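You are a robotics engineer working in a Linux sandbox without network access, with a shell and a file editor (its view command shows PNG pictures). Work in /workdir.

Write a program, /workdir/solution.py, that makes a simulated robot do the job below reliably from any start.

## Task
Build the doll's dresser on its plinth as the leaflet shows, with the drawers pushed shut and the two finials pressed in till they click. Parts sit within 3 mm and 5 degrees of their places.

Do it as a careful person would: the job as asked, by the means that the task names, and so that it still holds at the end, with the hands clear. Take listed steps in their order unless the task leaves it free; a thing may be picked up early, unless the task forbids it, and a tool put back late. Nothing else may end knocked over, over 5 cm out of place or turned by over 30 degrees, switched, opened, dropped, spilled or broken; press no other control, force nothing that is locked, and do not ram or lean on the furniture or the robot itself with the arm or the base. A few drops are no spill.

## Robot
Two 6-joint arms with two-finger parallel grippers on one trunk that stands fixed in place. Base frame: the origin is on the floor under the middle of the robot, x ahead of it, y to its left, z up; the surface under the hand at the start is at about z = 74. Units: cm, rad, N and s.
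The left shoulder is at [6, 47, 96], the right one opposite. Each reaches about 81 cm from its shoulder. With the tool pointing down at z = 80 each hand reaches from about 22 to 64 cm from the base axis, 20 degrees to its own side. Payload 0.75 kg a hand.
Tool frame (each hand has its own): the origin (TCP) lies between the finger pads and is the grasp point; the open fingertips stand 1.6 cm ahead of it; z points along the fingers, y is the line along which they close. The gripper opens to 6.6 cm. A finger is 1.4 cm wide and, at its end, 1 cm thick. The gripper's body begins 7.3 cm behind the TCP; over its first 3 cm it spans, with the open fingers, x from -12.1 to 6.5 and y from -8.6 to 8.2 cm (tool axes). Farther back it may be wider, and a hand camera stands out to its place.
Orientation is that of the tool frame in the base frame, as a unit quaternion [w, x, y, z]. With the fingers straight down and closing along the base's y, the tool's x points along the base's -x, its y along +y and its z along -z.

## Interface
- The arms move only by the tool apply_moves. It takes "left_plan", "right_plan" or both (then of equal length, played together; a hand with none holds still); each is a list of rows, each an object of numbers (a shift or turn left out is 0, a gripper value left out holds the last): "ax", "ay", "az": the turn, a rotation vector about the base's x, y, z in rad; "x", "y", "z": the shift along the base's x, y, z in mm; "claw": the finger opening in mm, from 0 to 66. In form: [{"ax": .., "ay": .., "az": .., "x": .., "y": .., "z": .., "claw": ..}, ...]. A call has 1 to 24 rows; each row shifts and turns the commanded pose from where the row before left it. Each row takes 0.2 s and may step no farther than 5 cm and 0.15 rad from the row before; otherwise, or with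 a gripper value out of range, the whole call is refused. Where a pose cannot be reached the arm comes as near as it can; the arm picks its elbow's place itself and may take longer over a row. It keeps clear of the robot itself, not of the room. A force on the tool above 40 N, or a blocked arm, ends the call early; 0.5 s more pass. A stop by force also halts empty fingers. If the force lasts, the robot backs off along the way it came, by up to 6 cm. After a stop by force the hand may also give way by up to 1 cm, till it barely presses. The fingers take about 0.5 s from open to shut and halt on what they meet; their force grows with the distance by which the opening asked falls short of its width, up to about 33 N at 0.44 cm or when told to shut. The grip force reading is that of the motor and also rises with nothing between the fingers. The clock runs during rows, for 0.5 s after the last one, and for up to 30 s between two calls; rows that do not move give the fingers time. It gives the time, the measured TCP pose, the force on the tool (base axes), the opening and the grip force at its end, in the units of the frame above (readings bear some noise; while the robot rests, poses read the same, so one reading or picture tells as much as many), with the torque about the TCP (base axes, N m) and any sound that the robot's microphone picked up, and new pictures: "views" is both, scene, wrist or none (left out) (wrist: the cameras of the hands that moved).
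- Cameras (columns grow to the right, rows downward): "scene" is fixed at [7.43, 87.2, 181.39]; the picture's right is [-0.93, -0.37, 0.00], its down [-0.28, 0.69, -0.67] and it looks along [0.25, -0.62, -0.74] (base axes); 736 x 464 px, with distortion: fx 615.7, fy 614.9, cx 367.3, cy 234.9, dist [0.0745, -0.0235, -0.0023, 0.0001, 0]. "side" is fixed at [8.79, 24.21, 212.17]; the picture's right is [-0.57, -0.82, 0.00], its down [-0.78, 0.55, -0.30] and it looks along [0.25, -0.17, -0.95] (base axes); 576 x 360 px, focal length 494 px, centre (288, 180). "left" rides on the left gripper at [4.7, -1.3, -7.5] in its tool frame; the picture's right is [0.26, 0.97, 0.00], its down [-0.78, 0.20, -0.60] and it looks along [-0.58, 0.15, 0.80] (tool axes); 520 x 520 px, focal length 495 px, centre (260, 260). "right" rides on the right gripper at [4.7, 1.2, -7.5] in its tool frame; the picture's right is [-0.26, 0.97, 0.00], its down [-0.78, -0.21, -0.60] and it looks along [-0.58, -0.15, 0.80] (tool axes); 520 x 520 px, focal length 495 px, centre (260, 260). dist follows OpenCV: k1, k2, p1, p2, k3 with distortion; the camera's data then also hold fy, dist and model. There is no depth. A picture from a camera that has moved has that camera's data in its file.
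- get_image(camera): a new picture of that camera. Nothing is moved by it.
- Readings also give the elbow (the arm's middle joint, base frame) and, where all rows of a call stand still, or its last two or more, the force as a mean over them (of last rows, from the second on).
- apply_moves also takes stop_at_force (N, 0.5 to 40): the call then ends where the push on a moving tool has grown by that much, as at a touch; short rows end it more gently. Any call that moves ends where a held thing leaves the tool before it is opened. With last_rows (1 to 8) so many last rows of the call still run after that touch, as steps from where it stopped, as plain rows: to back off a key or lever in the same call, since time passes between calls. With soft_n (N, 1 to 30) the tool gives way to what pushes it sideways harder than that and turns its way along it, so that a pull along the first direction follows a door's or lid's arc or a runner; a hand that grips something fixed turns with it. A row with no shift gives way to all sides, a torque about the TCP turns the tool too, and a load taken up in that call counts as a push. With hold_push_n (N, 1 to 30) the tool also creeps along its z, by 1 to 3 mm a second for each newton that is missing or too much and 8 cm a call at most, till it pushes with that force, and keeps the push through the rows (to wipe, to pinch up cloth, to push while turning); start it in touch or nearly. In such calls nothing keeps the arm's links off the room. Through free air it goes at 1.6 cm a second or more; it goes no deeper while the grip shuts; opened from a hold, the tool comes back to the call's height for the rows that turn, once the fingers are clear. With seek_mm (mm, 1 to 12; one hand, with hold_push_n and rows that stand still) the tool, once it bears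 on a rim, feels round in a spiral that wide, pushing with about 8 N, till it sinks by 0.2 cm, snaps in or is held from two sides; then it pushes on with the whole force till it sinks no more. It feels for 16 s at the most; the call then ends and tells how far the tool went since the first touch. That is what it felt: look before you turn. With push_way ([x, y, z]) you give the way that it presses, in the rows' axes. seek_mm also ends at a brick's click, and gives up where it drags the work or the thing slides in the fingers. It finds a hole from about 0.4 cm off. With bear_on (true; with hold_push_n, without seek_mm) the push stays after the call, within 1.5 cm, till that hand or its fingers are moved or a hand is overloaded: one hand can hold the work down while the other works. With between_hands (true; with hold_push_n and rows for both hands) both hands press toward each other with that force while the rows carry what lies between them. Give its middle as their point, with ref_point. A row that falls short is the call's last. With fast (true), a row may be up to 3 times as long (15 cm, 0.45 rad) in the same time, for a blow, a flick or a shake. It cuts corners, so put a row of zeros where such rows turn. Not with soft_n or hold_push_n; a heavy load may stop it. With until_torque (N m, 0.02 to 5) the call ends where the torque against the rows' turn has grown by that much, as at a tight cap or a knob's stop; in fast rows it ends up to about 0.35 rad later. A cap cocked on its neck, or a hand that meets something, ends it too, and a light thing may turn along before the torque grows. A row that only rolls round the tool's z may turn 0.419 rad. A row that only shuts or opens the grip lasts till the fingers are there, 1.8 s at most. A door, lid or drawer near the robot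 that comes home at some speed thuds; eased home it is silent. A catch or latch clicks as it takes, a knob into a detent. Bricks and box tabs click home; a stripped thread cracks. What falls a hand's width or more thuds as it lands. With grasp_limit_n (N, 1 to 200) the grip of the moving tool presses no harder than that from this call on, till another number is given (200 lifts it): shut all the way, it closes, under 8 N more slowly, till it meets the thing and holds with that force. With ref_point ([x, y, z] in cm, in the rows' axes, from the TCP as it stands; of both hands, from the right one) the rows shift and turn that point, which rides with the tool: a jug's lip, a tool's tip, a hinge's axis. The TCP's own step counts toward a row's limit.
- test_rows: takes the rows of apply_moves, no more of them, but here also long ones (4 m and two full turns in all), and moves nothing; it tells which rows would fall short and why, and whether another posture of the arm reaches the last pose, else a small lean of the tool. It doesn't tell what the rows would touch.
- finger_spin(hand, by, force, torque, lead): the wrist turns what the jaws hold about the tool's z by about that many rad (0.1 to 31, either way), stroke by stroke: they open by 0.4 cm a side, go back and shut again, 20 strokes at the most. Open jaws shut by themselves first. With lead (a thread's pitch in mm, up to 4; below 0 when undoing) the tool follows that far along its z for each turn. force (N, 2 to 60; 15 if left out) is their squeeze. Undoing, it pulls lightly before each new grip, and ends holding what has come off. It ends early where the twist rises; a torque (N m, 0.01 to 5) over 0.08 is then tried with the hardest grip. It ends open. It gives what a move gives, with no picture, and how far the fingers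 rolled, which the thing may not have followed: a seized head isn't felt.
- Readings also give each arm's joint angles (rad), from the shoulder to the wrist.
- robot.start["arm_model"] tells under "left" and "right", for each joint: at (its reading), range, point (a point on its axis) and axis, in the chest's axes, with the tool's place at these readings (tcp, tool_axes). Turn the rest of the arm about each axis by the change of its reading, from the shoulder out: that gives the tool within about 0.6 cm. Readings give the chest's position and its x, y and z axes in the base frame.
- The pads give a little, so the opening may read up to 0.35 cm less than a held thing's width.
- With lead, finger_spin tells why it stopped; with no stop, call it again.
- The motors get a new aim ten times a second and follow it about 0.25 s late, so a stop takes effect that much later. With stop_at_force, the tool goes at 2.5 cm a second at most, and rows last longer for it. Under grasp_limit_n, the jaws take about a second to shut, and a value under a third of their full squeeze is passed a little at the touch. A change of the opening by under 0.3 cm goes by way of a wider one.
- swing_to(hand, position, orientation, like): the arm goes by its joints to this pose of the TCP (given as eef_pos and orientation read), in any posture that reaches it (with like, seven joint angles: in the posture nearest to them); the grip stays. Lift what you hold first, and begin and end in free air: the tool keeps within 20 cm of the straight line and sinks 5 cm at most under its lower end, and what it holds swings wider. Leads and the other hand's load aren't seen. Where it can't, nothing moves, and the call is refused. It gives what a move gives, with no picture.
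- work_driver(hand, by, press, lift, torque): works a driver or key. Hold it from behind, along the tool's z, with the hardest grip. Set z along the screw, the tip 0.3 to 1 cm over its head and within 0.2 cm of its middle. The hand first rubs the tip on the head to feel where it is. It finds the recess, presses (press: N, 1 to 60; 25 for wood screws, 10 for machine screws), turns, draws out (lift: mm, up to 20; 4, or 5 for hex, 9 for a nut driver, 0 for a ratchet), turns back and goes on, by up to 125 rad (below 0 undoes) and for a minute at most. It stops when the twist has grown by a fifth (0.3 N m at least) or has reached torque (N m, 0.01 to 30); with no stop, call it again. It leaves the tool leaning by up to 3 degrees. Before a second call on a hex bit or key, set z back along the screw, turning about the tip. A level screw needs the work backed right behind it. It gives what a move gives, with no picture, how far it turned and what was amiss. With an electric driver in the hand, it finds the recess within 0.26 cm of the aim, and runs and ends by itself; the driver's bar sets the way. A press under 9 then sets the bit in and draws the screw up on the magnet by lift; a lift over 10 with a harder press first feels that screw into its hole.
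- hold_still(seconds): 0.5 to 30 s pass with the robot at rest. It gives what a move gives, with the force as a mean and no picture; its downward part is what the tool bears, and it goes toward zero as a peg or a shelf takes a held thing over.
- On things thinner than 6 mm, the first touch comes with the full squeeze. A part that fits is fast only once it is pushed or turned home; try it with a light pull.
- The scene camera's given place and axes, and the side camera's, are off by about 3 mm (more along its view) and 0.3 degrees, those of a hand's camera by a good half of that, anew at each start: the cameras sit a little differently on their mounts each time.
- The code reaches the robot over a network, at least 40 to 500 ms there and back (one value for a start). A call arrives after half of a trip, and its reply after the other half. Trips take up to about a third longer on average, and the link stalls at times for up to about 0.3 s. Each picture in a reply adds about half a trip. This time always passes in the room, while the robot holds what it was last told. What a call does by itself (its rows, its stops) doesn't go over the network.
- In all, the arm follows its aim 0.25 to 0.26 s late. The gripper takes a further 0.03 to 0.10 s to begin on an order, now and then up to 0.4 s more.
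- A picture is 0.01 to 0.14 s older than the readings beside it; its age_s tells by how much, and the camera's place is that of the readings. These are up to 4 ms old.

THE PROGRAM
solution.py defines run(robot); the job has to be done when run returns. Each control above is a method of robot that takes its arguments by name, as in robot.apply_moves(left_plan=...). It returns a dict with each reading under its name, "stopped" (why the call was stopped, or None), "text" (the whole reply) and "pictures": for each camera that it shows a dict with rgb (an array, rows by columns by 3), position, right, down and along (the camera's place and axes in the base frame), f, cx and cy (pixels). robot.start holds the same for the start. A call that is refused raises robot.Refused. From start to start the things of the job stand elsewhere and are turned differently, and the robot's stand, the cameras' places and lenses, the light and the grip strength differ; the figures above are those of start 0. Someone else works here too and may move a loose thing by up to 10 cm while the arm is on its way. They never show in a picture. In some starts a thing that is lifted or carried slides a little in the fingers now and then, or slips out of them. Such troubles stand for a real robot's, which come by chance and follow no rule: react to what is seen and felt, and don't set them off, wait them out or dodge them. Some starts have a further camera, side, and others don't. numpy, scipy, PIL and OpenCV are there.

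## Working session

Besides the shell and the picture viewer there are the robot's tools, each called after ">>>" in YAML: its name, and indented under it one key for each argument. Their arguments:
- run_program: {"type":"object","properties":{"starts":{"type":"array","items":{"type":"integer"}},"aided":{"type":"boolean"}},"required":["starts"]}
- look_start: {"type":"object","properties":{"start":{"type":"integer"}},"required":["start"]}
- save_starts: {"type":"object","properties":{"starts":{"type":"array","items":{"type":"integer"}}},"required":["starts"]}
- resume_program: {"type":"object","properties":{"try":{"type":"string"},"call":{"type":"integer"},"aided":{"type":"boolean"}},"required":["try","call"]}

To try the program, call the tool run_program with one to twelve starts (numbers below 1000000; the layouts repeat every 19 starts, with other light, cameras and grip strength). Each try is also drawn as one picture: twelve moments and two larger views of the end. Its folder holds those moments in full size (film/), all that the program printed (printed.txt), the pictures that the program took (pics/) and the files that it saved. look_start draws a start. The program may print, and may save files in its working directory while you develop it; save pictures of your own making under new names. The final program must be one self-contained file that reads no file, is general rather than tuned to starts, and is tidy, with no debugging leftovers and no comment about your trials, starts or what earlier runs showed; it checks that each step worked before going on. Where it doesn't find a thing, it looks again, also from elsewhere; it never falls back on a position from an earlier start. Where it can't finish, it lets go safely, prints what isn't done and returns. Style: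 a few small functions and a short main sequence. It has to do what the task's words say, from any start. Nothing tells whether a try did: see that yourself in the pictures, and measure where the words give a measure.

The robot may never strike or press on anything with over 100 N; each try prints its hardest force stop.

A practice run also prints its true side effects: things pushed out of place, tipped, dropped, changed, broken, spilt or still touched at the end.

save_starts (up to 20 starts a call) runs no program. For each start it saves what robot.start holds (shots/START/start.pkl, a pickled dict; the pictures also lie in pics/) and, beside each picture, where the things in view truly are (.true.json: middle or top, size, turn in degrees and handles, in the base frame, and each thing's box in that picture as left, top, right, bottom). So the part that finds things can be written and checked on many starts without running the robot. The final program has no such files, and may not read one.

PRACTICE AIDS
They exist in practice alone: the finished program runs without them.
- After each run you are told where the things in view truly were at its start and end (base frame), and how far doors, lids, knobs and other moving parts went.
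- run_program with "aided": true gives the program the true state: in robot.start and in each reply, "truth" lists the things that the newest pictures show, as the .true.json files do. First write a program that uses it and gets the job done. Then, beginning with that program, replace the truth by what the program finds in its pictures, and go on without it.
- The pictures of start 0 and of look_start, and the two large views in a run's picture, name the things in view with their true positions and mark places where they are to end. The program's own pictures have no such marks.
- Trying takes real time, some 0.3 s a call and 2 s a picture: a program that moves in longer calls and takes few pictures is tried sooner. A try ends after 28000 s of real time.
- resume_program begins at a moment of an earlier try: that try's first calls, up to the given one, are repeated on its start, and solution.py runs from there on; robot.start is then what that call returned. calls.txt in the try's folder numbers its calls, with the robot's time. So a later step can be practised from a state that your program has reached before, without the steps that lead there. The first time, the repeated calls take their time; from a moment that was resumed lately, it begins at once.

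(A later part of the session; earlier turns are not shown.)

```bash
cd /workdir; cat src/d_arm.py; cat src/j_main.py
```

```text
# ---------------------------------------------------------------- arms

UPPER_ARM, FOREARM, HAND = np.array([5.955, 0, 30]), 30, 19.98
JOINT_RANGE = np.array([(-2.9, -1.7, .45, -2.9, .25, -2.9), (2.9, 1.22, 2.75, 2.9, 1.95, 2.9)])
JOINT_STOPS = np.array([(-3, -1.725, .2, -3, .15, -3), (3, 1.245, 2.85, 3, 2.05, 3)])
STIFFNESS = np.array([5000, 26500, 22000, 1000, 4300, 900])
SAG_BY_LEVER = np.array([0, 1.85, 1.5, 9, 5.5, 0]) * 1e-4
FRICTION = np.array([5.3, 3.3, 4, 1.3, 1.2, 3.6]) * 1e-3
DRIFT = spread(.004, .006, .006, .012, .012, .012, .1, .1, .1)
OPEN, EMPTY = 6.6, .15


class Arm:
    """error: what to add to the six joint readings and to the shoulder's place to get the true ones.
    order: the joint angles last asked for, from which the soft joints rest off by sag, friction and trim.
    trim: what is learnt from the misses, in a lasting part and one for the present posture.
    snags: the tool's poses at which the hand has met something unforeseen."""

    def __init__(self, robot, name, kit):
        start, self.robot, self.name, self.kit = robot.start, robot, name, kit
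        self.sign = -1 if name == "left" else 1
        self.base = inv(kit) @ shift(*start["chest position"]) @ shift(6, -47 * self.sign)
        self.error = self.home = np.zeros(9)
        self.doubt = spread(.015, .015, .02, .05, .05, .05, .6, .6, .6)
        self.other, self.order, self.trim, self.snags, self.clicked = None, None, np.zeros((2, 6)), [], False
        self.read(start)
        mount = inv(kit @ self.where) @ camera_pose(start["pictures"][name])
        self.camera = Thing("camera", mount, spread(.15, .15, .2, .003, .003, .003), self)

    def read(self, reply):
        """Takes in the coarse joint readings, refined by the finer one of the tool's place."""
        coarse = np.delete(reply[self.name + "_joint angles"], 2)
        axes, places, T = self.chain(coarse)
        off = place(inv(self.kit), reply[self.name + "_eef_pos"]) + self.error[6:] - T[:3, 3]
        self.reading = coarse + np.linalg.pinv(np.cross(axes, T[:3, 3] - places).T) @ off
        self.opening = reply[self.name + "_opening"]
        self.where = self.tool(self.angles)

    @property
    def calibrated(self):
        return self.camera.pose is not self.camera.home

    @property
    def angles(self):
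        return self.reading + self.error[:6]

    def chain(self, q):
        """The axes and places of the six joints at the angles q, and the tool's pose."""
        R, at = self.base[:3, :3], self.base[:3, 3] + self.error[6:] + np.zeros(np.shape(q)[:-1] + (3,))
        axes, places = [], []
        links = (0 * Z, UPPER_ARM, FOREARM * Z, 0 * Z, 0 * Z, HAND * Z)
        for j, (axis, link) in enumerate(zip((self.sign * Z, Y, Y, self.sign * Z, Y, self.sign * Z), links)):
            R = R @ rotation(axis, q[..., j])
            axes.append(R @ axis)
            places.append(at)
            at = at + R @ link
        return np.stack(axes, -2), np.stack(places, -2), pose(at, R)

    def tool(self, q):
        return self.chain(q)[2]

    def solve(self, T):
        """The joint angles that bring the tool to T; not numbers where there are none."""
        T = inv(shift(*self.error[6:]) @ self.base) @ T
        x, y, z = np.moveaxis(T[..., :3, 3] - HAND * T[..., :3, 2], -1, 0)
        upper, kink = norm(UPPER_ARM), np.arctan2(UPPER_ARM[0], UPPER_ARM[2])
        bend = np.arccos(np.clip((x * x + y * y + z * z - upper ** 2 - FOREARM ** 2) / (2 * upper * FOREARM), -1, 1))
        waist = np.arctan2(y, x)
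        lean = np.arctan2(np.hypot(x, y), z) - np.arctan2(FOREARM * np.sin(bend), upper + FOREARM * np.cos(bend))
        W = rotation(Y, -lean - bend) @ rotation(Z, -waist) @ T[..., :3, :3]
        q = np.stack([self.sign * waist, lean - kink, bend + kink, self.sign * np.arctan2(W[..., 1, 2], W[..., 0, 2]),
                      np.arccos(np.clip(W[..., 2, 2], -1, 1)), self.sign * np.arctan2(W[..., 2, 1], -W[..., 2, 0])], -1)
        return np.where(((q > JOINT_STOPS[0]) & (q < JOINT_STOPS[1])).all(-1, keepdims=True), q, np.nan)

    def twists(self):
        """How the tool shifts and turns with each of the nine errors."""
        axes, places, T = self.chain(self.angles)
        return np.c_[np.c_[np.cross(axes, T[:3, 3] - places), axes].T, np.eye(6, 3)]

    def from_home(self):
        return self.error - self.home

    def nudge(self, step):
        self.error = self.error + step
        self.where = self.tool(self.angles)

    def parts(self):
        """What the cameras may see of this hand."""
        fingers = [Thing((name, side), shift(y=side * self.opening / 2), holder=self)
                   for name in ("fingertip", "finger") for side in (-1, 1)]
        return fingers + [Thing("hand", np.eye(4), holder=self)]

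    def sag(self, q):
        """How far the arm's weight turns each joint from its order."""
        axes, places, T = self.chain(q)
        hand = T[..., None, :3, :] @ (-.8, 0, -10, 1) - places
        forearm, upper_arm = [(places[..., [j], :] - places) * (np.arange(6) < j)[:, None] for j in (3, 2)]
        return SAG_BY_LEVER * (np.cross(1.1 * hand + forearm + upper_arm, -Z) * axes).sum(-1)

    def at_ease(self):
        """The order under which the joints stay where they are and push nowhere."""
        return self.reading - self.sag(self.angles) - self.trim.sum(0)

    def get_in_step(self):
        """Makes the standing order known again, as it is not at the start or after a stop."""
        if self.order is None:
            order = self.at_ease()
            T = self.kit @ shift(*-self.error[6:]) @ self.tool(order)
            try:
                self.read(self.robot.swing_to(
                    hand=self.name, position=T[:3, 3].tolist(), like=np.insert(order, 2, 0).tolist(),
                    orientation=np.roll(Rotation.from_matrix(T[:3, :3]).as_quat(), 1).tolist()))
                self.order = order
            except self.robot.Refused:
                self.order = self.reading

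    def rows(self, orders):
        """The rows of apply_moves that lead from the standing order through these."""
        poses, rows = self.kit @ self.tool(np.vstack([self.order, orders])), []
        for A, B in zip(poses, poses[1:]):
            step = step_to(A, B)
            count = int(max(norm(step[:3]) / 4.9, norm(step[3:]) / .145)) + 1
            row = step * (10, 10, 10, 1, 1, 1) / count
            rows += [dict(zip(("x", "y", "z", "ax", "ay", "az"), row.tolist()))] * count
        return rows

    def snag(self, what):
        self.order, self.trim = None, self.trim * [[1], [0]]
        self.snags.append(self.where)
        return Mishap(f"the {self.name} arm {what}")

    def dislike(self, T):
        """What tool poses cost for being like those at which the hand has snagged."""
        return sum(3 * np.exp(-np.square((T - snag)[:, :3] / (.35, .35, .35, 6)).sum((1, 2))) for snag in self.snags)

    def send(self, orders, opening=None, wait=1, **options):
        """Fingers that are to close do so at once, fingers that are to open only at the end."""
        self.get_in_step()
        rows = self.rows(orders) + [{"x": 0}] * wait
        if opening is not None:
            first = 0 if opening < self.opening else len(rows) - wait - 1
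            rows[first:] = [dict(row, claw=10 * opening) for row in rows[first:]]
        for part in np.array_split(rows, (len(rows) + 23) // 24):
            before, self.order = self.reading, None
            reply = self.robot.apply_moves(**{self.name + "_plan": list(part)}, **options)
            self.read(reply)
            self.other.read(reply)
            self.clicked |= bool(re.search("heard.*(snap|click)", reply["text"]))
            self.doubt = self.doubt + DRIFT * norm((self.reading - before) * (1, 1, 1, .5, .5, .5))
            if reply["stopped"] or "out of reach" in reply["text"]:
                raise self.snag(f"stopped: {reply['stopped'] or 'out of reach'}")
        self.order = orders[-1]

    def follow(self, path, force=None, opening=None):
        """Moves through true joint angles, a row each, leading each joint by its friction.
        With a force, it ends pushing so; without, it is in free air and learns its trim."""
        path, rows = np.vstack([self.angles, path]), np.arange(len(path))
        heading = np.clip((path[np.minimum(rows + 3, len(rows))] - path[np.maximum(rows - 4, 0)]) / .002, -1, 1)
        sag = self.sag(path[1:])
        self.trim[1] *= np.exp(-norm(path[-1] - path[0]) / .4)
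        orders = path[1:] - self.error[:6] - sag - self.trim.sum(0) + (FRICTION + .4 * abs(sag)) * heading
        if force is not None:
            orders += (rows[:, None] + 1) / len(rows) * (force @ self.twists()[:3, :6]) / STIFFNESS
        self.send(orders, opening)
        if norm(step_to(self.where, self.tool(path[-1]))[:3]) > 1.5:
            raise self.snag("was held up")
        if force is None:
            miss = np.clip(self.angles - path[-1], -.012, .012)
            self.trim = self.trim + [.1 * miss * (abs(heading[-1]) == 1), .4 * miss]

    def line(self, pace, T, *onward):
        """The joint path of a straight move to T, in rows of about pace, and of a row to each onward pose."""
        step = step_to(self.where, T)
        count = int(max(norm(step[:3]), 12 * norm(step[3:])) / pace) + 2
        path = self.solve(np.array([moved(self.where, step * share) for share in eased(count)] + [*onward]))
        path = np.vstack([path[:-1][np.isfinite(path[:-1, 0])], path[-1]])
        if not (abs(np.diff(np.vstack([self.angles, path]), axis=0)) < .5).all():
            raise Mishap(f"the {self.name} arm cannot go straight there")
        return path

    def go(self, T, opening=None):
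        self.follow(self.line(.7, T), opening=opening)

    def slide(self, T, force=0 * Z):
        """Moves slowly and straight while in touch with something."""
        self.follow(self.line(.3, T), force)

    def run_up(self, T, way, within, opening=None, length=.65):
        """Comes to T along way, and again till the readings show the tool on that line."""
        for attempt in range(5):
            self.follow(self.line(.5, *[shift(*-way * length * k) @ T for k in (1, .7, .4, .15, 0)]), opening=opening)
            miss, opening = step_to(self.where, T), None
            if norm(miss[:3]) > (.65 if attempt else 1):
                raise self.snag("does not get there")
            if norm(np.r_[np.cross(miss[:3], way), 4 * miss[3:]]) < within * (1 + attempt / 5):
                return

    def grip(self, opening, **options):
        self.send([self.at_ease()], opening, wait=4, **options)


def eased(count):
    share = np.arange(1, count + 1) / count
    return share - np.sin(2 * np.pi * share) / (2 * np.pi) * .5

# ---------------------------------------------------------------- the job

ATTEMPTS, ROUNDS = 8, 60


def loose(cell, name):
    return [part for part in cell.parts if part.name == name and part.goal is None]


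def choose(cell, step):
    """The best plan for one of the loose parts of the step's kind, or else for a thing in its way."""
    parts = cell.held or loose(cell, step.name)
    if not parts:
        raise Mishap(f"no {step.name} is to be seen")
    for askew in (False, True):
        options = [plan(cell, part, step, askew) if part.name == step.name else plan_aside(cell, part) for part in parts]
        best = min(options, key=lambda option: option.cost)
        if not np.isfinite(best.cost) and not askew and (hindrance := in_the_way(cell, parts, step)):
            best = plan_aside(cell, parts[0] if cell.held else hindrance)
        if np.isfinite(best.cost):
            return best
    raise Mishap(f"the {step.name} cannot be brought to its place as it lies")


def clear_lane(cell, step):
    """Lays aside what lies on the mat where the fingers need room to lead a part in."""
    lane = place(step.goal, step.spot) - np.outer(range(6), step.way)
    for part in [part for part in cell.parts if part.doubt is ON_MAT and room(lane[None], 3.6, [part]) < 0]:
        aside = plan_aside(cell, part)
        if np.isfinite(aside.cost):
            pick_up(cell, part, aside.leg, way_up(part))
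            lay_down(cell, part, aside.then)


def bring(cell, step):
    """Takes a loose part of the step's kind to its place, regripping it on the way as needed."""
    if not cell.held:
        survey(cell)
        clear_lane(cell, step)
    for _ in range(12):
        if not cell.held:
            survey(cell)
        _, part, leg, then = choose(cell, step)
        if not part.holder:
            pick_up(cell, part, leg, way_out(part, step))
            continue
        hold(part, leg)
        if then is None:
            fit_in(cell, part, step)
            return part
        (hand_over if isinstance(then, Leg) else lay_down)(cell, part, then)
    raise Mishap(f"the {step.name} gets no nearer")


def seat(cell, part, step):
    """Looks whether a part that was let go in its joints is home, and pushes it there if it isn't."""
    for attempt in range(6):
        part.home = shift(*-step.way * short_of_goal(part, step)) @ step.goal
        part.doubt = WOBBLY + spread(*.25 * step.way, 0, 0, 0)
        part.pose = part.home if part.name == "finial" else part.pose
        check(cell, *cell.arms)
        if not part.clearly_seen:
            view_dresser(cell)
            if not found_in_joints(cell, part, step):
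                part.expect(part.pose, ASKEW)
                cell.seek([] if refind(cell, part, []) else [part])
        if part not in cell.parts or not in_line(cell, part, step):
            raise Mishap(f"the {part.name} is not in its joints")
        home = max(still_to_go(cell, part, step), short_of_goal(part, step)) < .15
        if part.clicked or home and (part.name != "finial" or attempt > 3):
            part.home = part.goal = step.goal
            part.doubt = WOBBLY
            return
        part.home = part.pose
        press(cell, part, step, step.force + attempt * max(step.force / 2, .4))
    raise Mishap(f"the {part.name} does not go home")


def inspect(cell):
    """Looks the dresser over; a part that has come out of its place counts as loose again."""
    view_dresser(cell)
    built = [(step, cell.built(step)) for step in STEPS if cell.built(step)]
    for step, part in built:
        if found_in_joints(cell, part, step) and short_of_goal(part, step) > .2:
            part.expect(part.pose, LET_GO)
            part.goal, part.clicked = None, False
    cell.seek([part for _, part in built if part.missed])


def put_aside(cell, part):
    aside = plan_aside(cell, part)
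    if not np.isfinite(aside.cost):
        raise Mishap(f"there is no room to lay the {part.name} down")
    lay_down(cell, part, aside.then, look=False)


def make_sure_of(cell, part, step):
    """Leaves a held part in its joints, or draws it clear and looks at it; if that fails, it is laid down."""
    arm = part.holder
    if part.name == step.name and (arm.clicked or in_line(cell, part, step)):
        let_go(part)
        return
    if norm(part.where[:3, 3] - step.goal[:3, 3]) < step.gates[0] + 1:
        berth = way_out(part, step)
        arm.slide(shift(*-berth.way * berth.length) @ arm.where)
    for from_nearby in (False, True):
        if from_nearby:
            go_watched(cell, arm, [arm.where], part.where[:3, 3])
        with contextlib.suppress(Mishap):
            check_hold(cell, part)
            return
    put_aside(cell, part)


def recover(cell, step):
    """Gets the hands clear of what they touch after a mishap, and makes sure of what they hold."""
    cell.parts = [part for part in cell.parts if not (part.holder and part.holder.opening < EMPTY)]
    for arm in [arm for arm in cell.arms if not cell.load(arm)]:
        with contextlib.suppress(Mishap):
            if room_for_arm(arm, arm.angles[None], arm.opening, cell.obstacles() + cell.held) < .8:
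                back_off(arm, arm.opening)
            if cell.setbacks > 1:
                travel(cell, arm, RESTING)
    for part in cell.held:
        make_sure_of(cell, part, step)


def advance(cell):
    """Does the first step of the leaflet that is still open."""
    if cell.setbacks:
        recover(cell, cell.open_steps[0])
    if any(part.missed and part.goal is not None for part in cell.parts):
        inspect(cell)
    step = cell.open_steps[0]
    started = [part for part in loose(cell, step.name) if not part.holder and in_line(cell, part, step)]
    seat(cell, started[0] if started else bring(cell, step), step)


def set_up(robot):
    """Finds the kit by the first camera that shows it, or gives None."""
    cameras = [name for name in ("scene", "side", "left", "right") if name in robot.start["pictures"]]
    for name in 2 * cameras:
        kit = find_kit(robot.get_image(camera=name)["pictures"][name])
        if kit is not None:
            return Cell(robot, kit)


def stand_clear(cell):
    """Lays down what is still held, and takes both hands away."""
    for _ in range(3):
        with contextlib.suppress(Mishap, cell.robot.Refused):
            if cell.open_steps:
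                recover(cell, cell.open_steps[0])
            for part in cell.held:
                put_aside(cell, part)
            for arm in cell.arms:
                travel(cell, arm, RESTING)
            return


def build(cell):
    for _ in range(ROUNDS):
        try:
            if cell.open_steps:
                advance(cell)
            if not cell.open_steps:
                inspect(cell)
            cell.setbacks = 0
        except (Mishap, cell.robot.Refused) as trouble:
            print(f"Trying again: {trouble}.")
            cell.setbacks += 1
        if cell.setbacks == ATTEMPTS or not (cell.setbacks or cell.open_steps):
            return


def run(robot):
    cell = set_up(robot)
    if cell is None:
        print("Nothing is done: the kit is not to be seen.")
        return
    build(cell)
    stand_clear(cell)
    left = ", ".join(step.name for step in cell.open_steps)
    print(f"Not done: {left}." if left else "The dresser is built.")
```

```bash
cd /workdir; cat src/c_things.py src/f_cell.py; cat dev/log.py dev/few.py dev/short.py resume.py
```

```text
# ---------------------------------------------------------------- things and steps

IN_PLACE = spread(.07, .07, .05, .015, .015, .012)
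WOBBLY = spread(.09, .22, .05, .035, .02, .015)
IN_HOLDER = spread(.12, .12, .03, .02, .015, .02)
ON_MAT = spread(.5, .5, .04, .015, .015, .12)
LET_GO = spread(.2, .2, .2, .04, .04, .04)
GRIPPED = spread(.2, .06, .2, .02, .06, .02)
ASKEW = spread(.6, .3, .6, .15, .15, .15)


class Thing:
    """Its pose is in the kit's frame or, while an arm holds it, in that tool's.
    Before each look it is believed to be at home, with the covariance doubt."""

    def __init__(self, name, at, doubt=None, holder=None):
        self.name, self.goal, self.width, self.redness, self.clicked = name, None, None, 0, False
        self.edges_in_view = self.edges_found = 0
        self.expect(at, doubt, holder)

    def expect(self, at, doubt, holder=None):
        self.pose, self.home, self.doubt, self.holder = at, at, doubt, holder

    @property
    def shape(self):
        return SHAPES[self.name]

    @property
    def where(self):
        return self.holder.where @ self.pose if self.holder else self.pose

    @property
    def enough_edges(self):
        return min(20, 2.7 * norm(self.shape.high - self.shape.low))

    @property
    def seen(self):
        return self.edges_found > max(.6 * self.enough_edges, .45 * self.edges_in_view)

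    @property
    def clearly_seen(self):
        return self.edges_found > max(self.enough_edges, .62 * self.edges_in_view)

    @property
    def missed(self):
        return self.edges_in_view > 1.5 * self.enough_edges and self.edges_found < .35 * self.edges_in_view

    @property
    def merit(self):
        return 3 * self.edges_found - self.edges_in_view

    def fits_better_than(self, other):
        """Whether this pose of a thing is clearly the truer; it needs more edges if none speak against the other."""
        shares = [thing.edges_found / (thing.edges_in_view + 4) for thing in (self, other)]
        refuted = other.edges_in_view - other.edges_found > self.enough_edges / 2
        return self.merit > other.merit + self.enough_edges * (.5 if refuted else 4) and shares[0] > shares[1] + .1

    def overlaps(self, other):
        points = place(inv(other.where) @ self.where, self.shape.points)
        return ((points > other.shape.low - .1) & (points < other.shape.high + .1)).all(1).mean() > .3

    def twists(self):
        return np.kron(np.eye(2), self.holder.where[:3, :3] if self.holder else np.eye(3))

    def from_home(self):
        return step_to(self.home, self.pose)

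    def nudge(self, step):
        self.pose = moved(self.pose, step)


HOLDERS = [("plinth", 0, 0, .7), ("drawer shelf", -3.5, -18.2, 1.1), ("worktop", 5.2, -18.2, 1.3),
           ("back panel", 6.8, 25.5, 8.5), ("cornice", -11, -18.2, 1.3),
           *[("cupboard side", -16.35, y, 4.6) for y in (12.5, 17.2, 21.9)],
           *[("rack side", -16.6, y, 5.1) for y in (27, 31.5)],
           *[("plate shelf", x, y, 1.1) for x, y in ((-17.5, -18.2), (.9, 21.5))],
           *[("finial", x, -30.8, 1.84) for x in (.5, 6)]]
DRAWERS = ["red drawer", "blue drawer"]
KIT = collections.Counter([name for name, *_ in HOLDERS] + 2 * DRAWERS)

# A part goes in along `way` and meets its mates at each gate, a distance before its goal.
# One that is slid in is aimed `high`, since it would tip its mates by bearing down on them, and is
# let go `short` of the goal. A fingertip can push it home at `spot` on the part, with about `force`.
Step = collections.namedtuple("Step", "name goal way mates gates spot force short high", defaults=(1.5, 0, 0))
STEPS = [
    *[Step("cupboard side", shift(-.35, y, 4.9), -Z, "plinth", [.9], (.8, 0, 3.5)) for y in POSTS],
    Step("drawer shelf", shift(-.35, 0, 4.92), X, "cupboard side", [4.5, 2.25], (-2.25, 1.6, 0), 0, 1.45, .12),
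    Step("worktop", shift(0, 0, 8.9), -Z, "cupboard side", [.9], (-.4, 0, .5)),
    Step("back panel", shift(2.235, 0, 8.9), -Z, "worktop", [9, 4.8, .95], (0, 0, 8.5)),
    *[Step(name, shift(-.95, y, z), X, "cupboard side", [4.55], (-2.85, 0, 0), 0, 1.8, .08)
      for name, z in (("red drawer", 2.93), ("blue drawer", 6.75)) for y in (-3.1, 3.1)],
    *[Step("rack side", shift(.8, y, 13.4), -Z, "worktop", [.9], (0, 0, 4.9)) for y in POSTS[::2]],
    *[Step("plate shelf", shift(.8, 0, z), X, "rack side", [2.4, 1.2], (-1.2, 0, 0), 0, .65, .1) for z in (12.15, 14.95)],
    Step("cornice", shift(.8, 0, 17.9), -Z, "rack side", [.9], (0, 0, .5)),
    *[Step("finial", shift(.8, y, 19.16), -Z, "cornice", [.85], (0, 0, 1.6), 4) for y in (4, -4)],
]

# ---------------------------------------------------------------- finding things

HEEL = np.array([1.9, 0, 1.4])
RESTS = [turn(X, a) for a in (0, 180, 90, -90)] + [turn(Y, a) for a in (90, -90)]


def resting_poses(shape, yaw_step):
    """The ways in which a part can lie on the mat, at the origin."""
    for rest in RESTS:
        corners = place(rest, shape.starts)
        height = -corners[:, 2].min()
        foot = np.ptp(corners[corners[:, 2] < .05 - height], axis=0)
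        if foot[:2].max() > height and (foot[:2].min() > height or np.ptp(corners[:, 2]) < 1.5):
            yield from (shift(z=height) @ turn(Z, yaw) @ rest for yaw in range(0, 360, yaw_step))


def on_mat(point, margin=0):
    return (abs(point[..., :2] - (-6, 0)) < np.add((15, 34), margin)).all()


class Misfit:
    """Where a view shows other colours than the known things should give, and what would explain that."""

    def __init__(self, view, things):
        self.view = view.halved()
        self.drawing = draw(self.view, things)
        self.actual, expected = tint(self.view.rgb), tint(self.drawing.colours)[self.drawing.face]
        self.usable = (self.drawing.face > 0) & ~self.drawing.hidden
        for name in ("mat", "table"):
            ground = self.usable & np.isin(self.drawing.owners[self.drawing.face], [i for i, t in enumerate(things) if t.name == name])
            if ground.sum() > 2000:
                expected[ground] += np.median((self.actual - expected)[ground], axis=0).clip(-.25, .25)
        self.error = np.where(self.usable, np.minimum(np.square(self.actual - expected).sum(2), .25), 0)

    def spots(self):
        """The middles of the patches on or near the mat that are not explained, the largest first."""
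        patches = cv2.morphologyEx(np.uint8(self.error > .06), cv2.MORPH_OPEN, np.ones((4, 4)))
        _, _, stats, middles = cv2.connectedComponentsWithStats(patches)
        return [middles[i] for i in np.argsort(-stats[1:, 4]) + 1
                if stats[i, 4] > 40 and on_mat(self.view.on_plane(middles[i], 0), (2, 12))]

    def best_near(self, name, T, reach):
        """How much a part explains at best when slid from T by up to reach pixels, and its pose then."""
        drawing = draw(self.view, [Thing(name, T)])
        shown = np.uint8((drawing.face > 0) & ((drawing.near > .9 * self.drawing.near) | self.drawing.hidden))
        x, y, width, height = cv2.boundingRect(shown)
        if not width:
            return 0, T
        tints, gain = np.round(tint(drawing.colours)[drawing.face[y:y + height, x:x + width]] * 3), 0
        shown, window = shown[y:y + height, x:x + width] > 0, np.s_[y:y + height + 2 * reach, x:x + width + 2 * reach]
        for kind in np.unique(tints[shown], axis=0):
            mask = shown & (tints == kind).all(2)
            colour = tint(drawing.colours)[drawing.face[y:y + height, x:x + width][mask]].mean(0)
            after = np.minimum(np.square(self.actual - colour).sum(2) * .5, .25) * self.usable
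            gain = gain + cv2.matchTemplate(np.pad(np.float32(self.error - after), reach)[window], np.float32(mask), cv2.TM_CCORR)
        pixel = self.view.project(T[:3, 3]) + np.array(np.unravel_index(gain.argmax(), gain.shape))[::-1] - reach
        return gain.max(), pose(self.view.on_plane(pixel, T[2, 3]), T[:3, :3])


def find_kit(picture):
    """The kit's frame in the robot's, from the green mat and what is fixed on it, or None."""
    given, height = camera_pose(picture), 76.5
    view = View(picture, Thing("camera", given))
    grid = np.moveaxis(np.mgrid[0:110:.5, -80:80:.5, height:height + 1][..., 0], 0, -1)
    from_above = cv2.remap(view.rgb, np.float32(view.project(grid)), None, cv2.INTER_LINEAR)
    redness, yellowness = np.moveaxis(tint(from_above), -1, 0)
    green = np.float32((redness < -.12) & (yellowness > -.12) & (from_above[..., 1] > 35))
    outline, options = np.moveaxis(np.mgrid[-42:42:.5, -42:42:.5, 0:1][..., 0], 0, -1), []
    for yaw in range(-45, 46):
        beyond = (abs(place(shift(6) @ turn(Z, -yaw), outline.reshape(-1, 3))[:, :2]) - (15, 34)).max(1)
        fits = cv2.matchTemplate(green, np.float32((beyond < 0) - 1. * ((beyond > 0) & (beyond < 3))).reshape(168, 168), cv2.TM_CCORR)
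        options.append((fits.max(), yaw, *np.unravel_index(fits.argmax(), fits.shape)))
    _, yaw, row, column = max(options)
    view.camera.expect(inv(shift(*grid[row + 84, column + 84]) @ turn(Z, yaw)) @ given, spread(2, 2, 2, .01, .01, .03))
    things = [Thing(name, np.eye(4)) for name in ("mat", "table")] + [Thing(name, shift(*at)) for name, *at in HOLDERS]
    _, in_view, found = fit([view], things, [view.camera], ((8, 6), (4, 3), (3,)))
    kit = given @ inv(view.camera.pose)
    if found > .4 * in_view:
        return pose(kit[:3, 3], rotation(Z, np.arctan2(kit[1, 0], kit[0, 0])))


class Cell:
    """The arms and all that is known to be around them."""

    def __init__(self, robot, kit):
        self.robot, self.setbacks, self.views = robot, 0, []
        self.arms = left, right = [Arm(robot, name, kit) for name in ("left", "right")]
        left.other, right.other = right, left
        self.fixtures = [Thing(name, np.eye(4)) for name in ("mat", "table")]
        self.keep_off = [Thing("platform", inv(kit)), Thing("leaflet", shift(11, 0, -1.8) @ turn(Y, 30))]
        self.parts = [Thing(name, shift(*at), IN_HOLDER) for name, *at in HOLDERS]
        self.parts[0].goal, self.parts[0].doubt = self.parts[0].pose, IN_PLACE

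    @property
    def lost(self):
        return sorted(KIT - collections.Counter(part.name for part in self.parts))

    @property
    def held(self):
        return [part for part in self.parts if part.holder]

    @property
    def open_steps(self):
        return [step for step in STEPS if not self.built(step)]

    def built(self, step):
        return next((part for part in self.parts if np.array_equal(part.goal, step.goal)), None)

    def load(self, arm):
        return next((part for part in self.parts if part.holder is arm), None)

    def scenery(self, but=None):
        return self.fixtures + [part for part in self.parts if part is not but] + [p for arm in self.arms for p in arm.parts()]

    def obstacles(self, but=None):
        return self.fixtures + self.keep_off + [part for part in self.parts if part is not but and not part.holder]

    def photo(self, arm):
        return View(self.robot.get_image(camera=arm.name)["pictures"][arm.name], arm.camera)

    def look(self, *arms):
        """Corrects the arms and the parts by new pictures of these arms' cameras."""
        self.study([self.photo(arm) for arm in arms])

    def study(self, views):
        self.views, loaded_last = views, sorted(views, key=lambda view: bool(self.load(view.camera.holder)))
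        for count, view in enumerate(loaded_last):
            self.align(view, loaded_last[:count] if self.load(view.camera.holder) else [])
        for arm, doubt in zip(self.arms, fit(views, self.scenery(), self.arms + self.parts, together=self.sway()).doubts):
            arm.home, arm.doubt = arm.error, doubt + .02 * DRIFT
        for view in views:
            self.tell_colours(view)

    def sway(self):
        """The likely step of the arms and the parts when a held part, if it is in touch, tips the dresser back."""
        standing = [part for part in self.parts if part.goal is not None and part.name != "plinth"]
        touched = any(room(place(part.where, part.shape.points)[None], 0, standing) < .25 for part in self.held)
        steps = [np.r_[np.cross(Y, part.home[:3, 3] - HEEL), Y] * (part in standing) for part in self.parts]
        return .03 * touched * np.concatenate([np.zeros(18), *steps])

    def align(self, view, onlookers):
        """Lays the drawing on a picture by the arm that took it, and on those that show what this arm holds;
        from several beginnings if it fits poorly."""
        arm, things, options = view.camera.holder, self.scenery(), []
        steps = [rough_aim(view, things, arm), np.zeros(9), *dice.multivariate_normal(np.zeros(9), 1.5 * arm.doubt, 10)]
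        for error in arm.error + np.array(steps):
            arm.nudge(error - arm.error)
            _, in_view, found = fit([view, *onlookers], things, [arm], ((14, 8), (4, 3)))
            options.append((2.5 * found - in_view - 2 * arm.from_home() @ inv(arm.doubt) @ arm.from_home(), arm.error))
            if found > .65 * in_view:
                break
        arm.nudge(max(options, key=lambda option: option[0])[1] - arm.error)

    def tell_colours(self, view):
        """Names each loose drawer by the colour that its front has shown so far."""
        things, (redness, yellowness) = self.scenery(), np.moveaxis(tint(view.rgb), -1, 0)
        drawing, votes = draw(view, things), np.int8(redness > .55) - (yellowness < -.3)
        for index, part in enumerate(things):
            if part.name in DRAWERS and part.goal is None and part.seen:
                front = np.flatnonzero(drawing.owners == index)[:6]
                part.redness += votes[np.isin(drawing.face, front) & ~drawing.hidden].sum()
                part.name = DRAWERS[int(part.redness < 0)] if abs(part.redness) > 20 else part.name

    def calibrate(self, view):
        """Finds how a hand's camera sits on its mount, by the fingertips in its picture."""
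        camera, fingers, options = view.camera, view.camera.holder.parts(), []
        fingers[0].doubt = fingers[1].doubt = IN_PLACE
        for x, y in itertools.product((0, -.25, .25), repeat=2):
            camera.pose = camera.home @ shift(x, y)
            doubts, in_view, found = fit([view], fingers, [camera])
            options.append((3 * found - in_view, camera.pose, doubts[0]))
        _, camera.pose, camera.doubt = max(options, key=lambda option: option[0])

    def fitting(self, views, candidates, but=None):
        """Those candidates whose edges can be laid on the pictures', the best first."""
        for part in candidates:
            fit(views, self.scenery(but) + [part], [part], ((10, 6), (4, 3)))
        return sorted([part for part in candidates if part.clearly_seen], key=lambda part: -part.merit)

    def resting_at(self, view, spot, height):
        """Where a point lies that is seen at a spot and is so high above the dresser, the mat or the table."""
        for part in sorted([part for part in self.parts if part.goal is not None], key=lambda part: -part.goal[2, 3]):
            at = view.on_plane(spot, part.goal[2, 3] + part.shape.high[2] + height)
            if part.shape.high[2] < 1 and (abs(at - part.goal[:3, 3]) < part.shape.high)[:2].all():
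                return at
        at = view.on_plane(spot, height)
        return at if on_mat(at) else view.on_plane(spot, height - 1.8)

    def identify(self, view, misfit, spot):
        """The lost part that explains a spot of the picture, in its holder, in the dresser or lying anyhow."""
        berths = [(name, shift(*at)) for name, *at in HOLDERS] + [(step.name, step.goal) for step in STEPS]
        for upright in (True, False):
            options = [(*misfit.best_near(name, T, 1), name) for name, T in berths if name in self.lost]
            for name in self.lost:
                for T in [T for T in resting_poses(SHAPES[name], 20) if (T[2, 2] > .9) == upright]:
                    T = pose(self.resting_at(misfit.view, spot, T[2, 3]), T[:3, :3])
                    options.append((*misfit.best_near(name, T, 20), name))
            options.sort(key=lambda option: -option[0])
            candidates = [Thing(name, T, ON_MAT) for gain, T, name in options[:5] if gain > 5]
            found = [(misfit.best_near(part.name, part.pose, 1)[0], part) for part in self.fitting([view], candidates)
                     if not any(part.overlaps(known) for known in self.parts)]
            gain, part = max(found, key=lambda pair: pair[0], default=(0, None))
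            if gain > 5:
                return part

    def search(self, view):
        """Looks in one picture for the lost parts."""
        tried = []
        while self.lost and len(tried) < 6:
            misfit = Misfit(view, self.scenery())
            spots = [spot for spot in misfit.spots() if all(norm(spot - old) > 12 for old in tried)]
            if not spots:
                return
            tried.append(spots[0])
            part = self.identify(view, misfit, spots[0])
            if part:
                part.home = part.pose
                self.parts.append(part)
                self.tell_colours(view)

    def seek(self, parts):
        """Takes parts for lost, and looks for them in the last pictures."""
        self.parts = [part for part in self.parts if part not in parts]
        for view in self.views if parts else ():
            self.search(view)
import pickle, time, traceback, zlib, base64
np.set_printoptions(linewidth=220, suppress=True, precision=2)
DEV = dict(calls=0, looks=0, t=0, moves=[], truth=[])


class Spy:
    def __init__(self, robot):
        self.r, self.start, self.Refused = robot, robot.start, robot.Refused

    def __getattr__(self, name):
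        if name.startswith('__') or name == 'r': raise AttributeError(name)
        def call(**k):
            reply = getattr(self.r, name)(**k)
            DEV['calls'] += 1
            DEV['t'] = reply.get('t', DEV['t'])
            if reply.get('truth'): DEV['truth'] = reply['truth']
            DEV['reply'] = reply
            if True:
                extra = [l for l in reply['text'].splitlines() if (name != 'get_image' or 'heard' in l) and not l.startswith(('left_', 'right_', 'chest', 't:', 'stops so far')) and 'joints allow' not in l]
                if extra or reply['stopped']: say('   !!', name, reply['stopped'], extra, {k: v for k, v in reply.items() if 'force' in k or 'sound' in k} if reply['stopped'] else '')
            return reply
        return call


LOG = []


def say(*a):
    line = ' '.join(map(str, (f"[{DEV['calls']} {DEV['t']:.0f}s]", *a)))
    LOG.append(line)
    with open('log.txt', 'a') as f: f.write(line + '\n')


_print = print
def print(*a, **k):
    say('PRINT', *a)
    DEV.setdefault('printed', []).append(' '.join(map(str, a)))


def fmt(v):
    v = np.asarray(v)
    return ' '.join(f'{x * 10:+.1f}' for x in v[:3]) + ('|' + ' '.join(f'{np.degrees(x):+.1f}' for x in v[3:]) if len(v) > 3 else '')


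def state_of(cell):
    robot = cell.robot
    cell.robot = None
    for a in cell.arms: a.robot = None
    ids = {id(b): i for i, b in enumerate(cell.arms)}
    def thing(t): return {k: (ids[id(v)] if k == 'holder' and v is not None else v) for k, v in t.__dict__.items()}
    out = {k: ([thing(t) for t in v] if k in ('parts', 'fixtures', 'keep_off') else v) for k, v in cell.__dict__.items() if k not in ('arms', 'views')}
    out['arms'] = [{k: (thing(v) if k == 'camera' else v) for k, v in a.__dict__.items() if k != 'other'} for a in cell.arms]
    out = pickle.dumps(out)
    cell.robot = robot
    for a in cell.arms: a.robot = robot
    return out


def cell_of(data, robot):
    d = pickle.loads(data)
    cell = Cell.__new__(Cell)
    arms = [Arm.__new__(Arm) for _ in range(2)]
    def thing(k):
        t = Thing(k['name'], k['pose']); t.__dict__.update(k)
        if t.holder is not None: t.holder = arms[t.holder]
        for D in (ON_MAT, IN_PLACE, WOBBLY, IN_HOLDER, LET_GO, GRIPPED, ASKEW):
            if t.doubt is not None and np.array_equal(D, t.doubt): t.doubt = D
        return t
    for a, k in zip(arms, d['arms']):
        a.snags = []; a.__dict__.update(k); a.camera = thing(k['camera']); a.robot = robot
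    cell.__dict__.update({k: ([thing(t) for t in v] if k in ('parts', 'fixtures', 'keep_off') else v) for k, v in d.items()})
    arms[0].other, arms[1].other = arms[::-1]
    cell.arms, cell.robot, cell.setbacks, cell.views = arms, robot, d.get('setbacks', 0), []
    return cell


def true_pose(cell, part):
    names = {'worktop': 'dresser worktop', 'red drawer': 'red doll drawer', 'blue drawer': 'blue doll drawer'}
    c = [t for t in DEV['truth'] if t['name'] == names.get(part.name, part.name)]
    if not c: return ''
    kit = cell.arms[0].kit[:3, 3]
    o = np.array([54 + 5 * round((kit[0] - 54) / 5), 7.5 + 5 * round((kit[1] - 7.5) / 5), 76.5])
    t = min(c, key=lambda t: norm(np.array(t['centre']) - o - part.where[:3, 3]))
    return f" true-est {fmt(np.array(t['centre']) - o - part.where[:3, 3])} yaw {t['yaw'] + 90:.0f} tilt {t['tilt']}"


_look, _photo, _send, _follow = Cell.look, Cell.photo, Arm.send, Arm.follow


def look(cell, *arms):
    before, tools, poses = state_of(cell), [a.where for a in arms], {id(p): p.pose for p in cell.parts}
    t0 = time.process_time()
    _look(cell, *arms)
    views = cell.views
    DEV['looks'] += 1
    pickle.dump(dict(truth=DEV['truth'], calls=DEV['calls'], before=before, after=state_of(cell), arms=[a.name for a in arms], f=[v.f for v in views],
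                     jpg=[cv2.imencode('.jpg', v.rgb, [cv2.IMWRITE_JPEG_QUALITY, 95, cv2.IMWRITE_JPEG_SAMPLING_FACTOR, cv2.IMWRITE_JPEG_SAMPLING_FACTOR_444])[1] for v in views]), open(f"look{DEV['looks']:03d}.pkl", 'wb'))
    everything = cell.parts + cell.fixtures
    say(f" look{DEV['looks']}", *[f'{a.name[0]} {fmt(step_to(T, a.where))}' for a, T in zip(arms, tools)],
        f"all {sum(p.edges_found for p in everything):.0f}/{sum(p.edges_in_view for p in everything):.0f}",
        *[f'MISSED {p.name} {p.edges_found:.0f}/{p.edges_in_view:.0f}' for p in cell.parts if p.missed])
    p = DEV.get('part')
    if p in cell.parts:
        step = DEV.get('step')
        togo = f" togo {still_to_go(cell, p, step):.2f} off {fmt(step_to(step.goal, p.where))}" if step and mates(cell, step) and norm(p.where[:3, 3] - step.goal[:3, 3]) < step.gates[0] + 2 else f" at {p.where[:3, 3]} {np.degrees(step_to(np.eye(4), p.where)[3:]).round(1)}"
        say(f"     {p.name} {p.edges_found:.0f}/{p.edges_in_view:.0f}{togo} changed {fmt(step_to(poses[id(p)], p.pose))}" + true_pose(cell, p))
        for m in cell.parts:
            if m.goal is not None and norm(m.from_home() * (1, 1, 1, 6, 6, 6)) > .17: say(f"        mate {m.name} {m.goal[:3, 3]} {m.edges_found:.0f}/{m.edges_in_view:.0f} off {fmt(m.from_home())}" + true_pose(cell, m))
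    DEV['moves'].append(('look', [(a.name, a.reading, a.error, a.doubt) for a in arms]))


def follow(arm, path, force=None, opening=None, **k):
    start, trim = arm.angles, arm.trim
    _follow(arm, path, force, opening, **k)
    reply = DEV['reply']
    DEV['moves'].append(('move', arm.name, start, np.array(path), arm.order, arm.reading, arm.error, force, trim, DEV.get('phase'), reply[arm.name + '_ft_force']))
    if DEV.get('loud', 1) and DEV.get('phase') != 'travel':
        say(f"       {arm.name[0]} move {fmt(step_to(arm.tool(start), arm.tool(path[-1]))[:3])} miss {fmt(step_to(arm.tool(path[-1]), arm.where))} F {reply[arm.name + '_ft_force']} open {arm.opening}/{reply[arm.name + '_grip_force']}", '' if force is None or not force.any() else f'push {norm(force)}')
    return reply


Cell.look, Arm.follow = look, follow


def traced(name, show=lambda *a, **k: ''):
    inner = globals()[name]
    def outer(*a, **k):
        phase, DEV['phase'] = DEV.get('phase'), name
        for x in a:
            if isinstance(x, Thing): DEV['part'] = x
        if show: say(name, show(*a, **k))
        try:
            return inner(*a, **k)
        except Mishap as e:
            say('   MISHAP in', name, e)
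            raise
        finally:
            DEV['phase'] = phase
    globals()[name] = outer


def leg_text(leg):
    return f"{leg.arm.name} w{leg.width} at {place(leg.tool, PAD).round(1)} z{leg.tool[:3, 2].round(2)} cam{leg.tool[:3, 0].round(1)}"


traced('travel', None)
traced('take', lambda c, p, l, *_: f'{p.name} at {p.where[:3, 3]} {leg_text(l)}')
traced('fit_in', lambda c, p, s: f'{p.name} to {s.goal[:3, 3]}')
traced('hand_over')
traced('lay_down', lambda c, p, b, **k: f'{b.pose[:3, 3]} {b.pose[:3, :3].round(1).tolist()}')
traced('let_go')
traced('pass_gate', lambda c, p, s, g: f'{g}')
traced('put_aside')
traced('look_down_on', lambda c, x, y: f'{x} {y}')
traced('press', lambda c, p, s, f: f'{p.name} {f}')
traced('seat')
traced('recover')
traced('inspect')
traced('view_dresser')
traced('stand_clear')
_advance, _refind, _search = advance, refind, Cell.search


def advance(cell):
    step = cell.open_steps[0]
    index = [s is step for s in STEPS].index(True)
    if index != DEV.get('index'):
        pickle.dump(dict(state=state_of(cell), calls=DEV['calls'], index=index), open(f'state{index:02d}.pkl', 'wb'))
        say(f'=== STEP {index} {step.name}')
    DEV['step'], DEV['index'] = step, index
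    try:
        return _advance(cell)
    finally:
        pickle.dump(DEV['moves'], open('moves.pkl', 'wb'))


def refind(cell, part, guesses):
    before = part.pose, part.edges_found, part.edges_in_view
    seen = _refind(cell, part, guesses)
    if part.pose is not before[0]: say(f'     REFOUND {part.name} {before[1]:.0f}/{before[2]:.0f} -> {part.edges_found:.0f}/{part.edges_in_view:.0f} by {fmt(step_to(before[0], part.pose))}' + true_pose(cell, part))
    return seen


def search(cell, view):
    lost, old = cell.lost, list(cell.parts)
    _search(cell, view)
    if lost: say('     search', lost, '->', [f'{p.name} {p.where[:3, 3]} {np.degrees(step_to(np.eye(4), p.where)[3:]).round()}{true_pose(cell, p)}' for p in cell.parts if p not in old])


Cell.search = search
_run = run


def run(robot):
    t0 = time.time()
    try:
        globals().get('dev_run', _run)(Spy(robot))
    except Exception:
        print(traceback.format_exc()[-900:])
    pickle.dump(DEV['moves'], open('moves.pkl', 'wb'))
    say('real', round(time.time() - t0), 'cpu', round(time.process_time()))
    _print(LOG[-1], 'step', DEV.get('index'), '|', ' | '.join(DEV.get('printed', []))[-500:])
ATTEMPTS = 4
STEPS[:] = STEPS[:1]
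"""resume.py RUN:INDEX [RUN:INDEX ...] [steps=a,b,c] : builds a solution that goes on from saved states"""
import sys,glob,pickle,base64,zlib,os
states={}; steps=None; extra=[]
for a in sys.argv[1:]:
    if a.startswith('steps='): steps=eval(a[6:]+','); continue
    if a.endswith('.py'): extra.append(a); continue
    r,i=a.split(':'); d=sorted(glob.glob(f'runs/{r}*'))[0]
    st=pickle.load(open(f'{d}/state{int(i):02d}.pkl','rb'))
    print(os.path.basename(d),'call',st['calls'])
    states[a]=(st['calls'],st['index'],base64.b64encode(zlib.compress(st['state'])).decode())
open('dev/x.py','w').write(f'''STATES = {states!r}
def dev_run(robot):
    options = [(cell_of(zlib.decompress(base64.b64decode(data)), robot), calls, index) for calls, index, data in STATES.values()]
    cell, DEV['calls'], index = min(options, key=lambda o: sum(norm(a.reading - np.delete(robot.start[a.name + '_joint angles'], 2)) for a in o[0].arms))
    if 'dev_go' in globals(): return dev_go(cell, index)
    if {steps!r}: STEPS[:] = STEPS[:index] + [STEPS[k] for k in {steps!r}]
    build(cell)
    stand_clear(cell)
    print('left', [step.name for step in cell.open_steps])
''')
os.system('python3 build.py dev/log.py dev/x.py '+' '.join(extra))
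```

```bash
cd /workdir; sed -n 60,205p src/b_shapes.py
```

```text
    return [([place(T, r) for r in rings], colour) for rings, colour in faces]


def box_faces(box, colour, top=None):
    x0, x1, y0, y1, z0, z1 = box
    return board([(x0, y0), (x1, y0), (x1, y1), (x0, y1)], z0, z1, colour, top)


def centred(x, y, half_x, half_y, z0, z1):
    return x - half_x, x + half_x, y - half_y, y + half_y, z0, z1


def skin(box, spacing):
    """Points all over the surface of a box (x0, x1, y0, y1, z0, z1)."""
    low, high = np.reshape(box, (3, 2)).T
    steps = [np.linspace(a, b, int(np.ceil((b - a) / spacing)) + 1) for a, b in zip(low, high)]
    points = np.array(list(itertools.product(*steps)))
    return points[(np.isclose(points, low) | np.isclose(points, high)).any(1)]


class Shape:
    """Flat coloured faces for the cameras, and boxes for the planner.
    On a round shape, the faces of one colour form one patch with no edges in it."""

    def __init__(self, faces, boxes=(), is_round=False):
        self.rings = [rings for rings, _ in faces]
        self.colours = np.array([colour for _, colour in faces])
        self.patches = (self.colours == self.colours[:, None]).all(2).argmax(1) if is_round else np.arange(len(faces))
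        self.normals = unit(np.array([np.cross(r[0], np.roll(r[0], -1, 0)).sum(0) for r in self.rings]))
        self.anchors = np.array([r[0][0] for r in self.rings])
        self.starts = np.vstack([r for rings in self.rings for r in rings])
        self.ends = np.vstack([np.roll(r, -1, 0) for rings in self.rings for r in rings])
        self.face_of = np.concatenate([np.full(len(r), i) for i, rings in enumerate(self.rings) for r in rings])
        self.low, self.high = self.starts.min(0), self.starts.max(0)
        self.boxes = np.reshape(boxes, (-1, 3, 2)).astype(float)

    def points(self):
        return np.vstack([skin(box, 1) for box in self.boxes])


def block_shape(colour, *boxes):
    return Shape([face for box in boxes for face in box_faces(box, colour)], boxes)


def notch(at, mouth, half=.33):
    return [(mouth, at + half, .15), (0, at + half), (0, at - half), (mouth, at - half, .15)]


def upright_shape(depth, height, foot, head, notches):
    """A side: half its depth and height, the spans of its two tenons, the heights of its notches."""
    tip = height + .9
    corners = [(-depth, -height), (foot[0], -height), (foot[0], -tip, .15), (foot[1], -tip, .15),
               (foot[1], -height), (depth, -height), (depth, height), (head[1], height), (head[1], tip, .15),
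               (head[0], tip, .15), (head[0], height), (-depth, height)]
    corners += [corner for at in notches for corner in notch(at, -depth, .34)]
    boxes = [centred(0, 0, depth, .3, -height, height), (*foot, -.3, .3, -tip, 0), (*head, -.3, .3, 0, tip)]
    return Shape(placed_faces(turn(X, 90), board(corners, -.3, .3)), boxes)


def shelf_shape(depth, notches):
    corners = [(-depth, -7.1), (depth, -7.1)] + [c for at in notches for c in notch(at, depth)[::-1]]
    return Shape(board(corners + [(depth, 7.1), (-depth, 7.1)], -.28, .28), [centred(0, 0, depth, 7.1, -.28, .28)])


def slab_shape(depth, length, height, top, holes):
    return Shape(board(rectangle(0, 0, depth, length), -height, height, top=top, holes=holes),
                 [centred(0, 0, depth, length, -height, height)])


def drawer_shape(colour):
    front, floor = centred(-1.4, 0, .2, 2.75, -1.53, 1.53), centred(.7, 0, 1.9, 2.45, -1.53, -1.23)
    outline = [(-1.2, -2.75), (2.9, -2.75, .2), (2.9, 2.75, .2), (-1.2, 2.75)]
    walls = board(outline + [(-1.2, 2.45), (2.6, 2.45), (2.6, -2.45), (-1.2, -2.45)], -1.53, 1.53)
    knob = turned_on_lathe([(-2.85, .45), (-2.8, .56), (-2.68, .64), (-2.3, .64), (-2.18, .5), (-2.18, .3), (-1.6, .3)], WOOD)
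    boxes = [front, floor, (2.6, 2.9, -2.75, 2.75, -1.53, 1.53), centred(-2.25, 0, .65, .65, -.65, .65)]
    boxes += [centred(.85, y, 2.05, .15, -1.53, 1.53) for y in (-2.6, 2.6)]
    return Shape(box_faces(front, colour) + walls + box_faces(floor, .7 * WOOD) + placed_faces(turn(Y, 90), knob),
                 boxes)


def panel_shape():
    corners = [(*corner, .15) for corner in rectangle(0, 0, 8.5, 5.5)]
    return Shape(placed_faces(turn(Y, 90), board(corners, -.25, .25, top=TEAL, bottom=TEAL)),
                 [centred(0, 0, .25, 5.5, -8.5, 8.5)])


def finial_shape():
    head = turned_on_lathe([(-.76, .7), (-.52, .7), (-.37, .44), (.04, .7), (.91, .7), (1.6, .15)], GOLD)
    return Shape(head + turned_on_lathe([(-1.6, .17), (-1.4, .3), (-.76, .3)], WOOD),
                 [centred(0, 0, .6, .6, -.76, 1.5), centred(0, 0, .28, .28, -1.6, 0)], is_round=True)


def mat_shape():
    """The mat with the tray and the holders that are fixed to it."""
    mat = (-21, 9, -34, 34, -1.8, 0)
    holders = [centred(0, 0, 3.73, 7.92, 0, .78), centred(6.8, 25.5, .87, 6.13, 0, 2.18)]
    holders += [centred(-16.5, y, 1.95, .95, 0, 1.1) for y in (12.5, 17.2, 21.9)]
    holders += [centred(-16.6, y, 1.35, .95, 0, 1.1) for y in (27, 31.5)]
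    holders += [centred(x, -30.8, .95, .95, 0, 1.1) for x in (.5, 6)]
    holders += [centred(x, y + side, depth, .4, 0, .8) for x, y, depth, apart in (
        (-17.55, -18.2, 1.05, 3.2), (-11, -18.2, 1.5, 5.45), (-3.2, -18.2, 1.8, 3.2), (5.25, -18.2, 2.35, 3.2),
        (.85, 21.5, 1.05, 3.2)) for side in (-apart, apart)]
    return Shape(box_faces(mat, .7 * WOOD, GREEN) + [f for box in holders for f in box_faces(box, BROWN)],
                 [mat] + holders)


def finger_ring(z):
    """The corners of a finger's section at z in the tool's frame; y counts from where it touches a held thing."""
    x0, x1, y0, y1 = [np.interp(z, (-7.3, -4.8, -3.6, 1.64), column) for column in (
        (-2.3, -3, -2.05, -.16), (1.9, 2.6, 1.82, .835), (.55, .55, .52, 0), (2.9, 2.9, 2.68, .207))]
    return ring([(x0, y0), (x1, y0), (x1, y1), (x0, y1)], z)


def finger_shape(side, *heights):
    rings = [(finger_ring(z) * (1, side, 1))[::side] for z in heights]
    faces = [face for low, high in zip(rings, rings[1:]) for face in band(low, high, BLACK)]
    return Shape(faces + [([rings[-1]], BLACK)])


GROOVE = rectangle(2.235, 0, .28, 5.53)
SHAPES = {
    "mat": mat_shape(),
    "plinth": slab_shape(2.9, 7.1, .7, WOOD, [(rectangle(-.5, y, 1.32, .32), .11, 0) for y in POSTS]
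                         + [(GROOVE, .11, 0)]),
    "cupboard side": upright_shape(2.25, 3.5, (-1.45, 1.15), (-1.75, -.35), [.025]),
    "drawer shelf": shelf_shape(2.25, POSTS),
    "worktop": slab_shape(2.9, 7.3, .5, WHITE, [(rectangle(-1.4, y, .72, .32), 0, .11) for y in POSTS]
                          + [(rectangle(.8, y, .72, .32), .11, 0) for y in POSTS[::2]] + [(GROOVE, .11, 0)]),
    "back panel": panel_shape(),
    "red drawer": drawer_shape(RED),
    "blue drawer": drawer_shape(BLUE),
    "rack side": upright_shape(1.2, 4, (-.7, .7), (-.5, .5), [1.55, -1.25]),
    "plate shelf": shelf_shape(1.2, POSTS[::2]),
    "cornice": slab_shape(1.85, 7.3, .5, WHITE, [(rectangle(0, y, .52, .32), 0, .11) for y in POSTS[::2]]
                          + [(circle(0, y, .32), 0, 0) for y in (-4, 4)]),
    "finial": finial_shape(),
    "table": block_shape(PALE, (-24, 40, -55, 55, -8, -1.8)),
    "leaflet": block_shape(PALE, (0, 30, -37, 17, 0, 40)),
    "platform": block_shape(BLACK, (-30, 19, -65, 65, 60, 83.5)),
    "hand": block_shape(BLACK, (-3.1, 3, -7.8, 7.8, -9.8, -7.3), (-11.7, 2, -3, 3, -13.5, -9.1),
                        (-3.5, 3.5, -3.5, 3.5, -23, -13), (4.5, 6.1, -2.2, 2.2, -9, -7.7)),
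    **{("fingertip", side): finger_shape(side, -1.5, 1.64) for side in (-1, 1)},
    **{("finger", side): finger_shape(side, -7.3, -4.8, -3.6, -1.5) for side in (-1, 1)},
}
```

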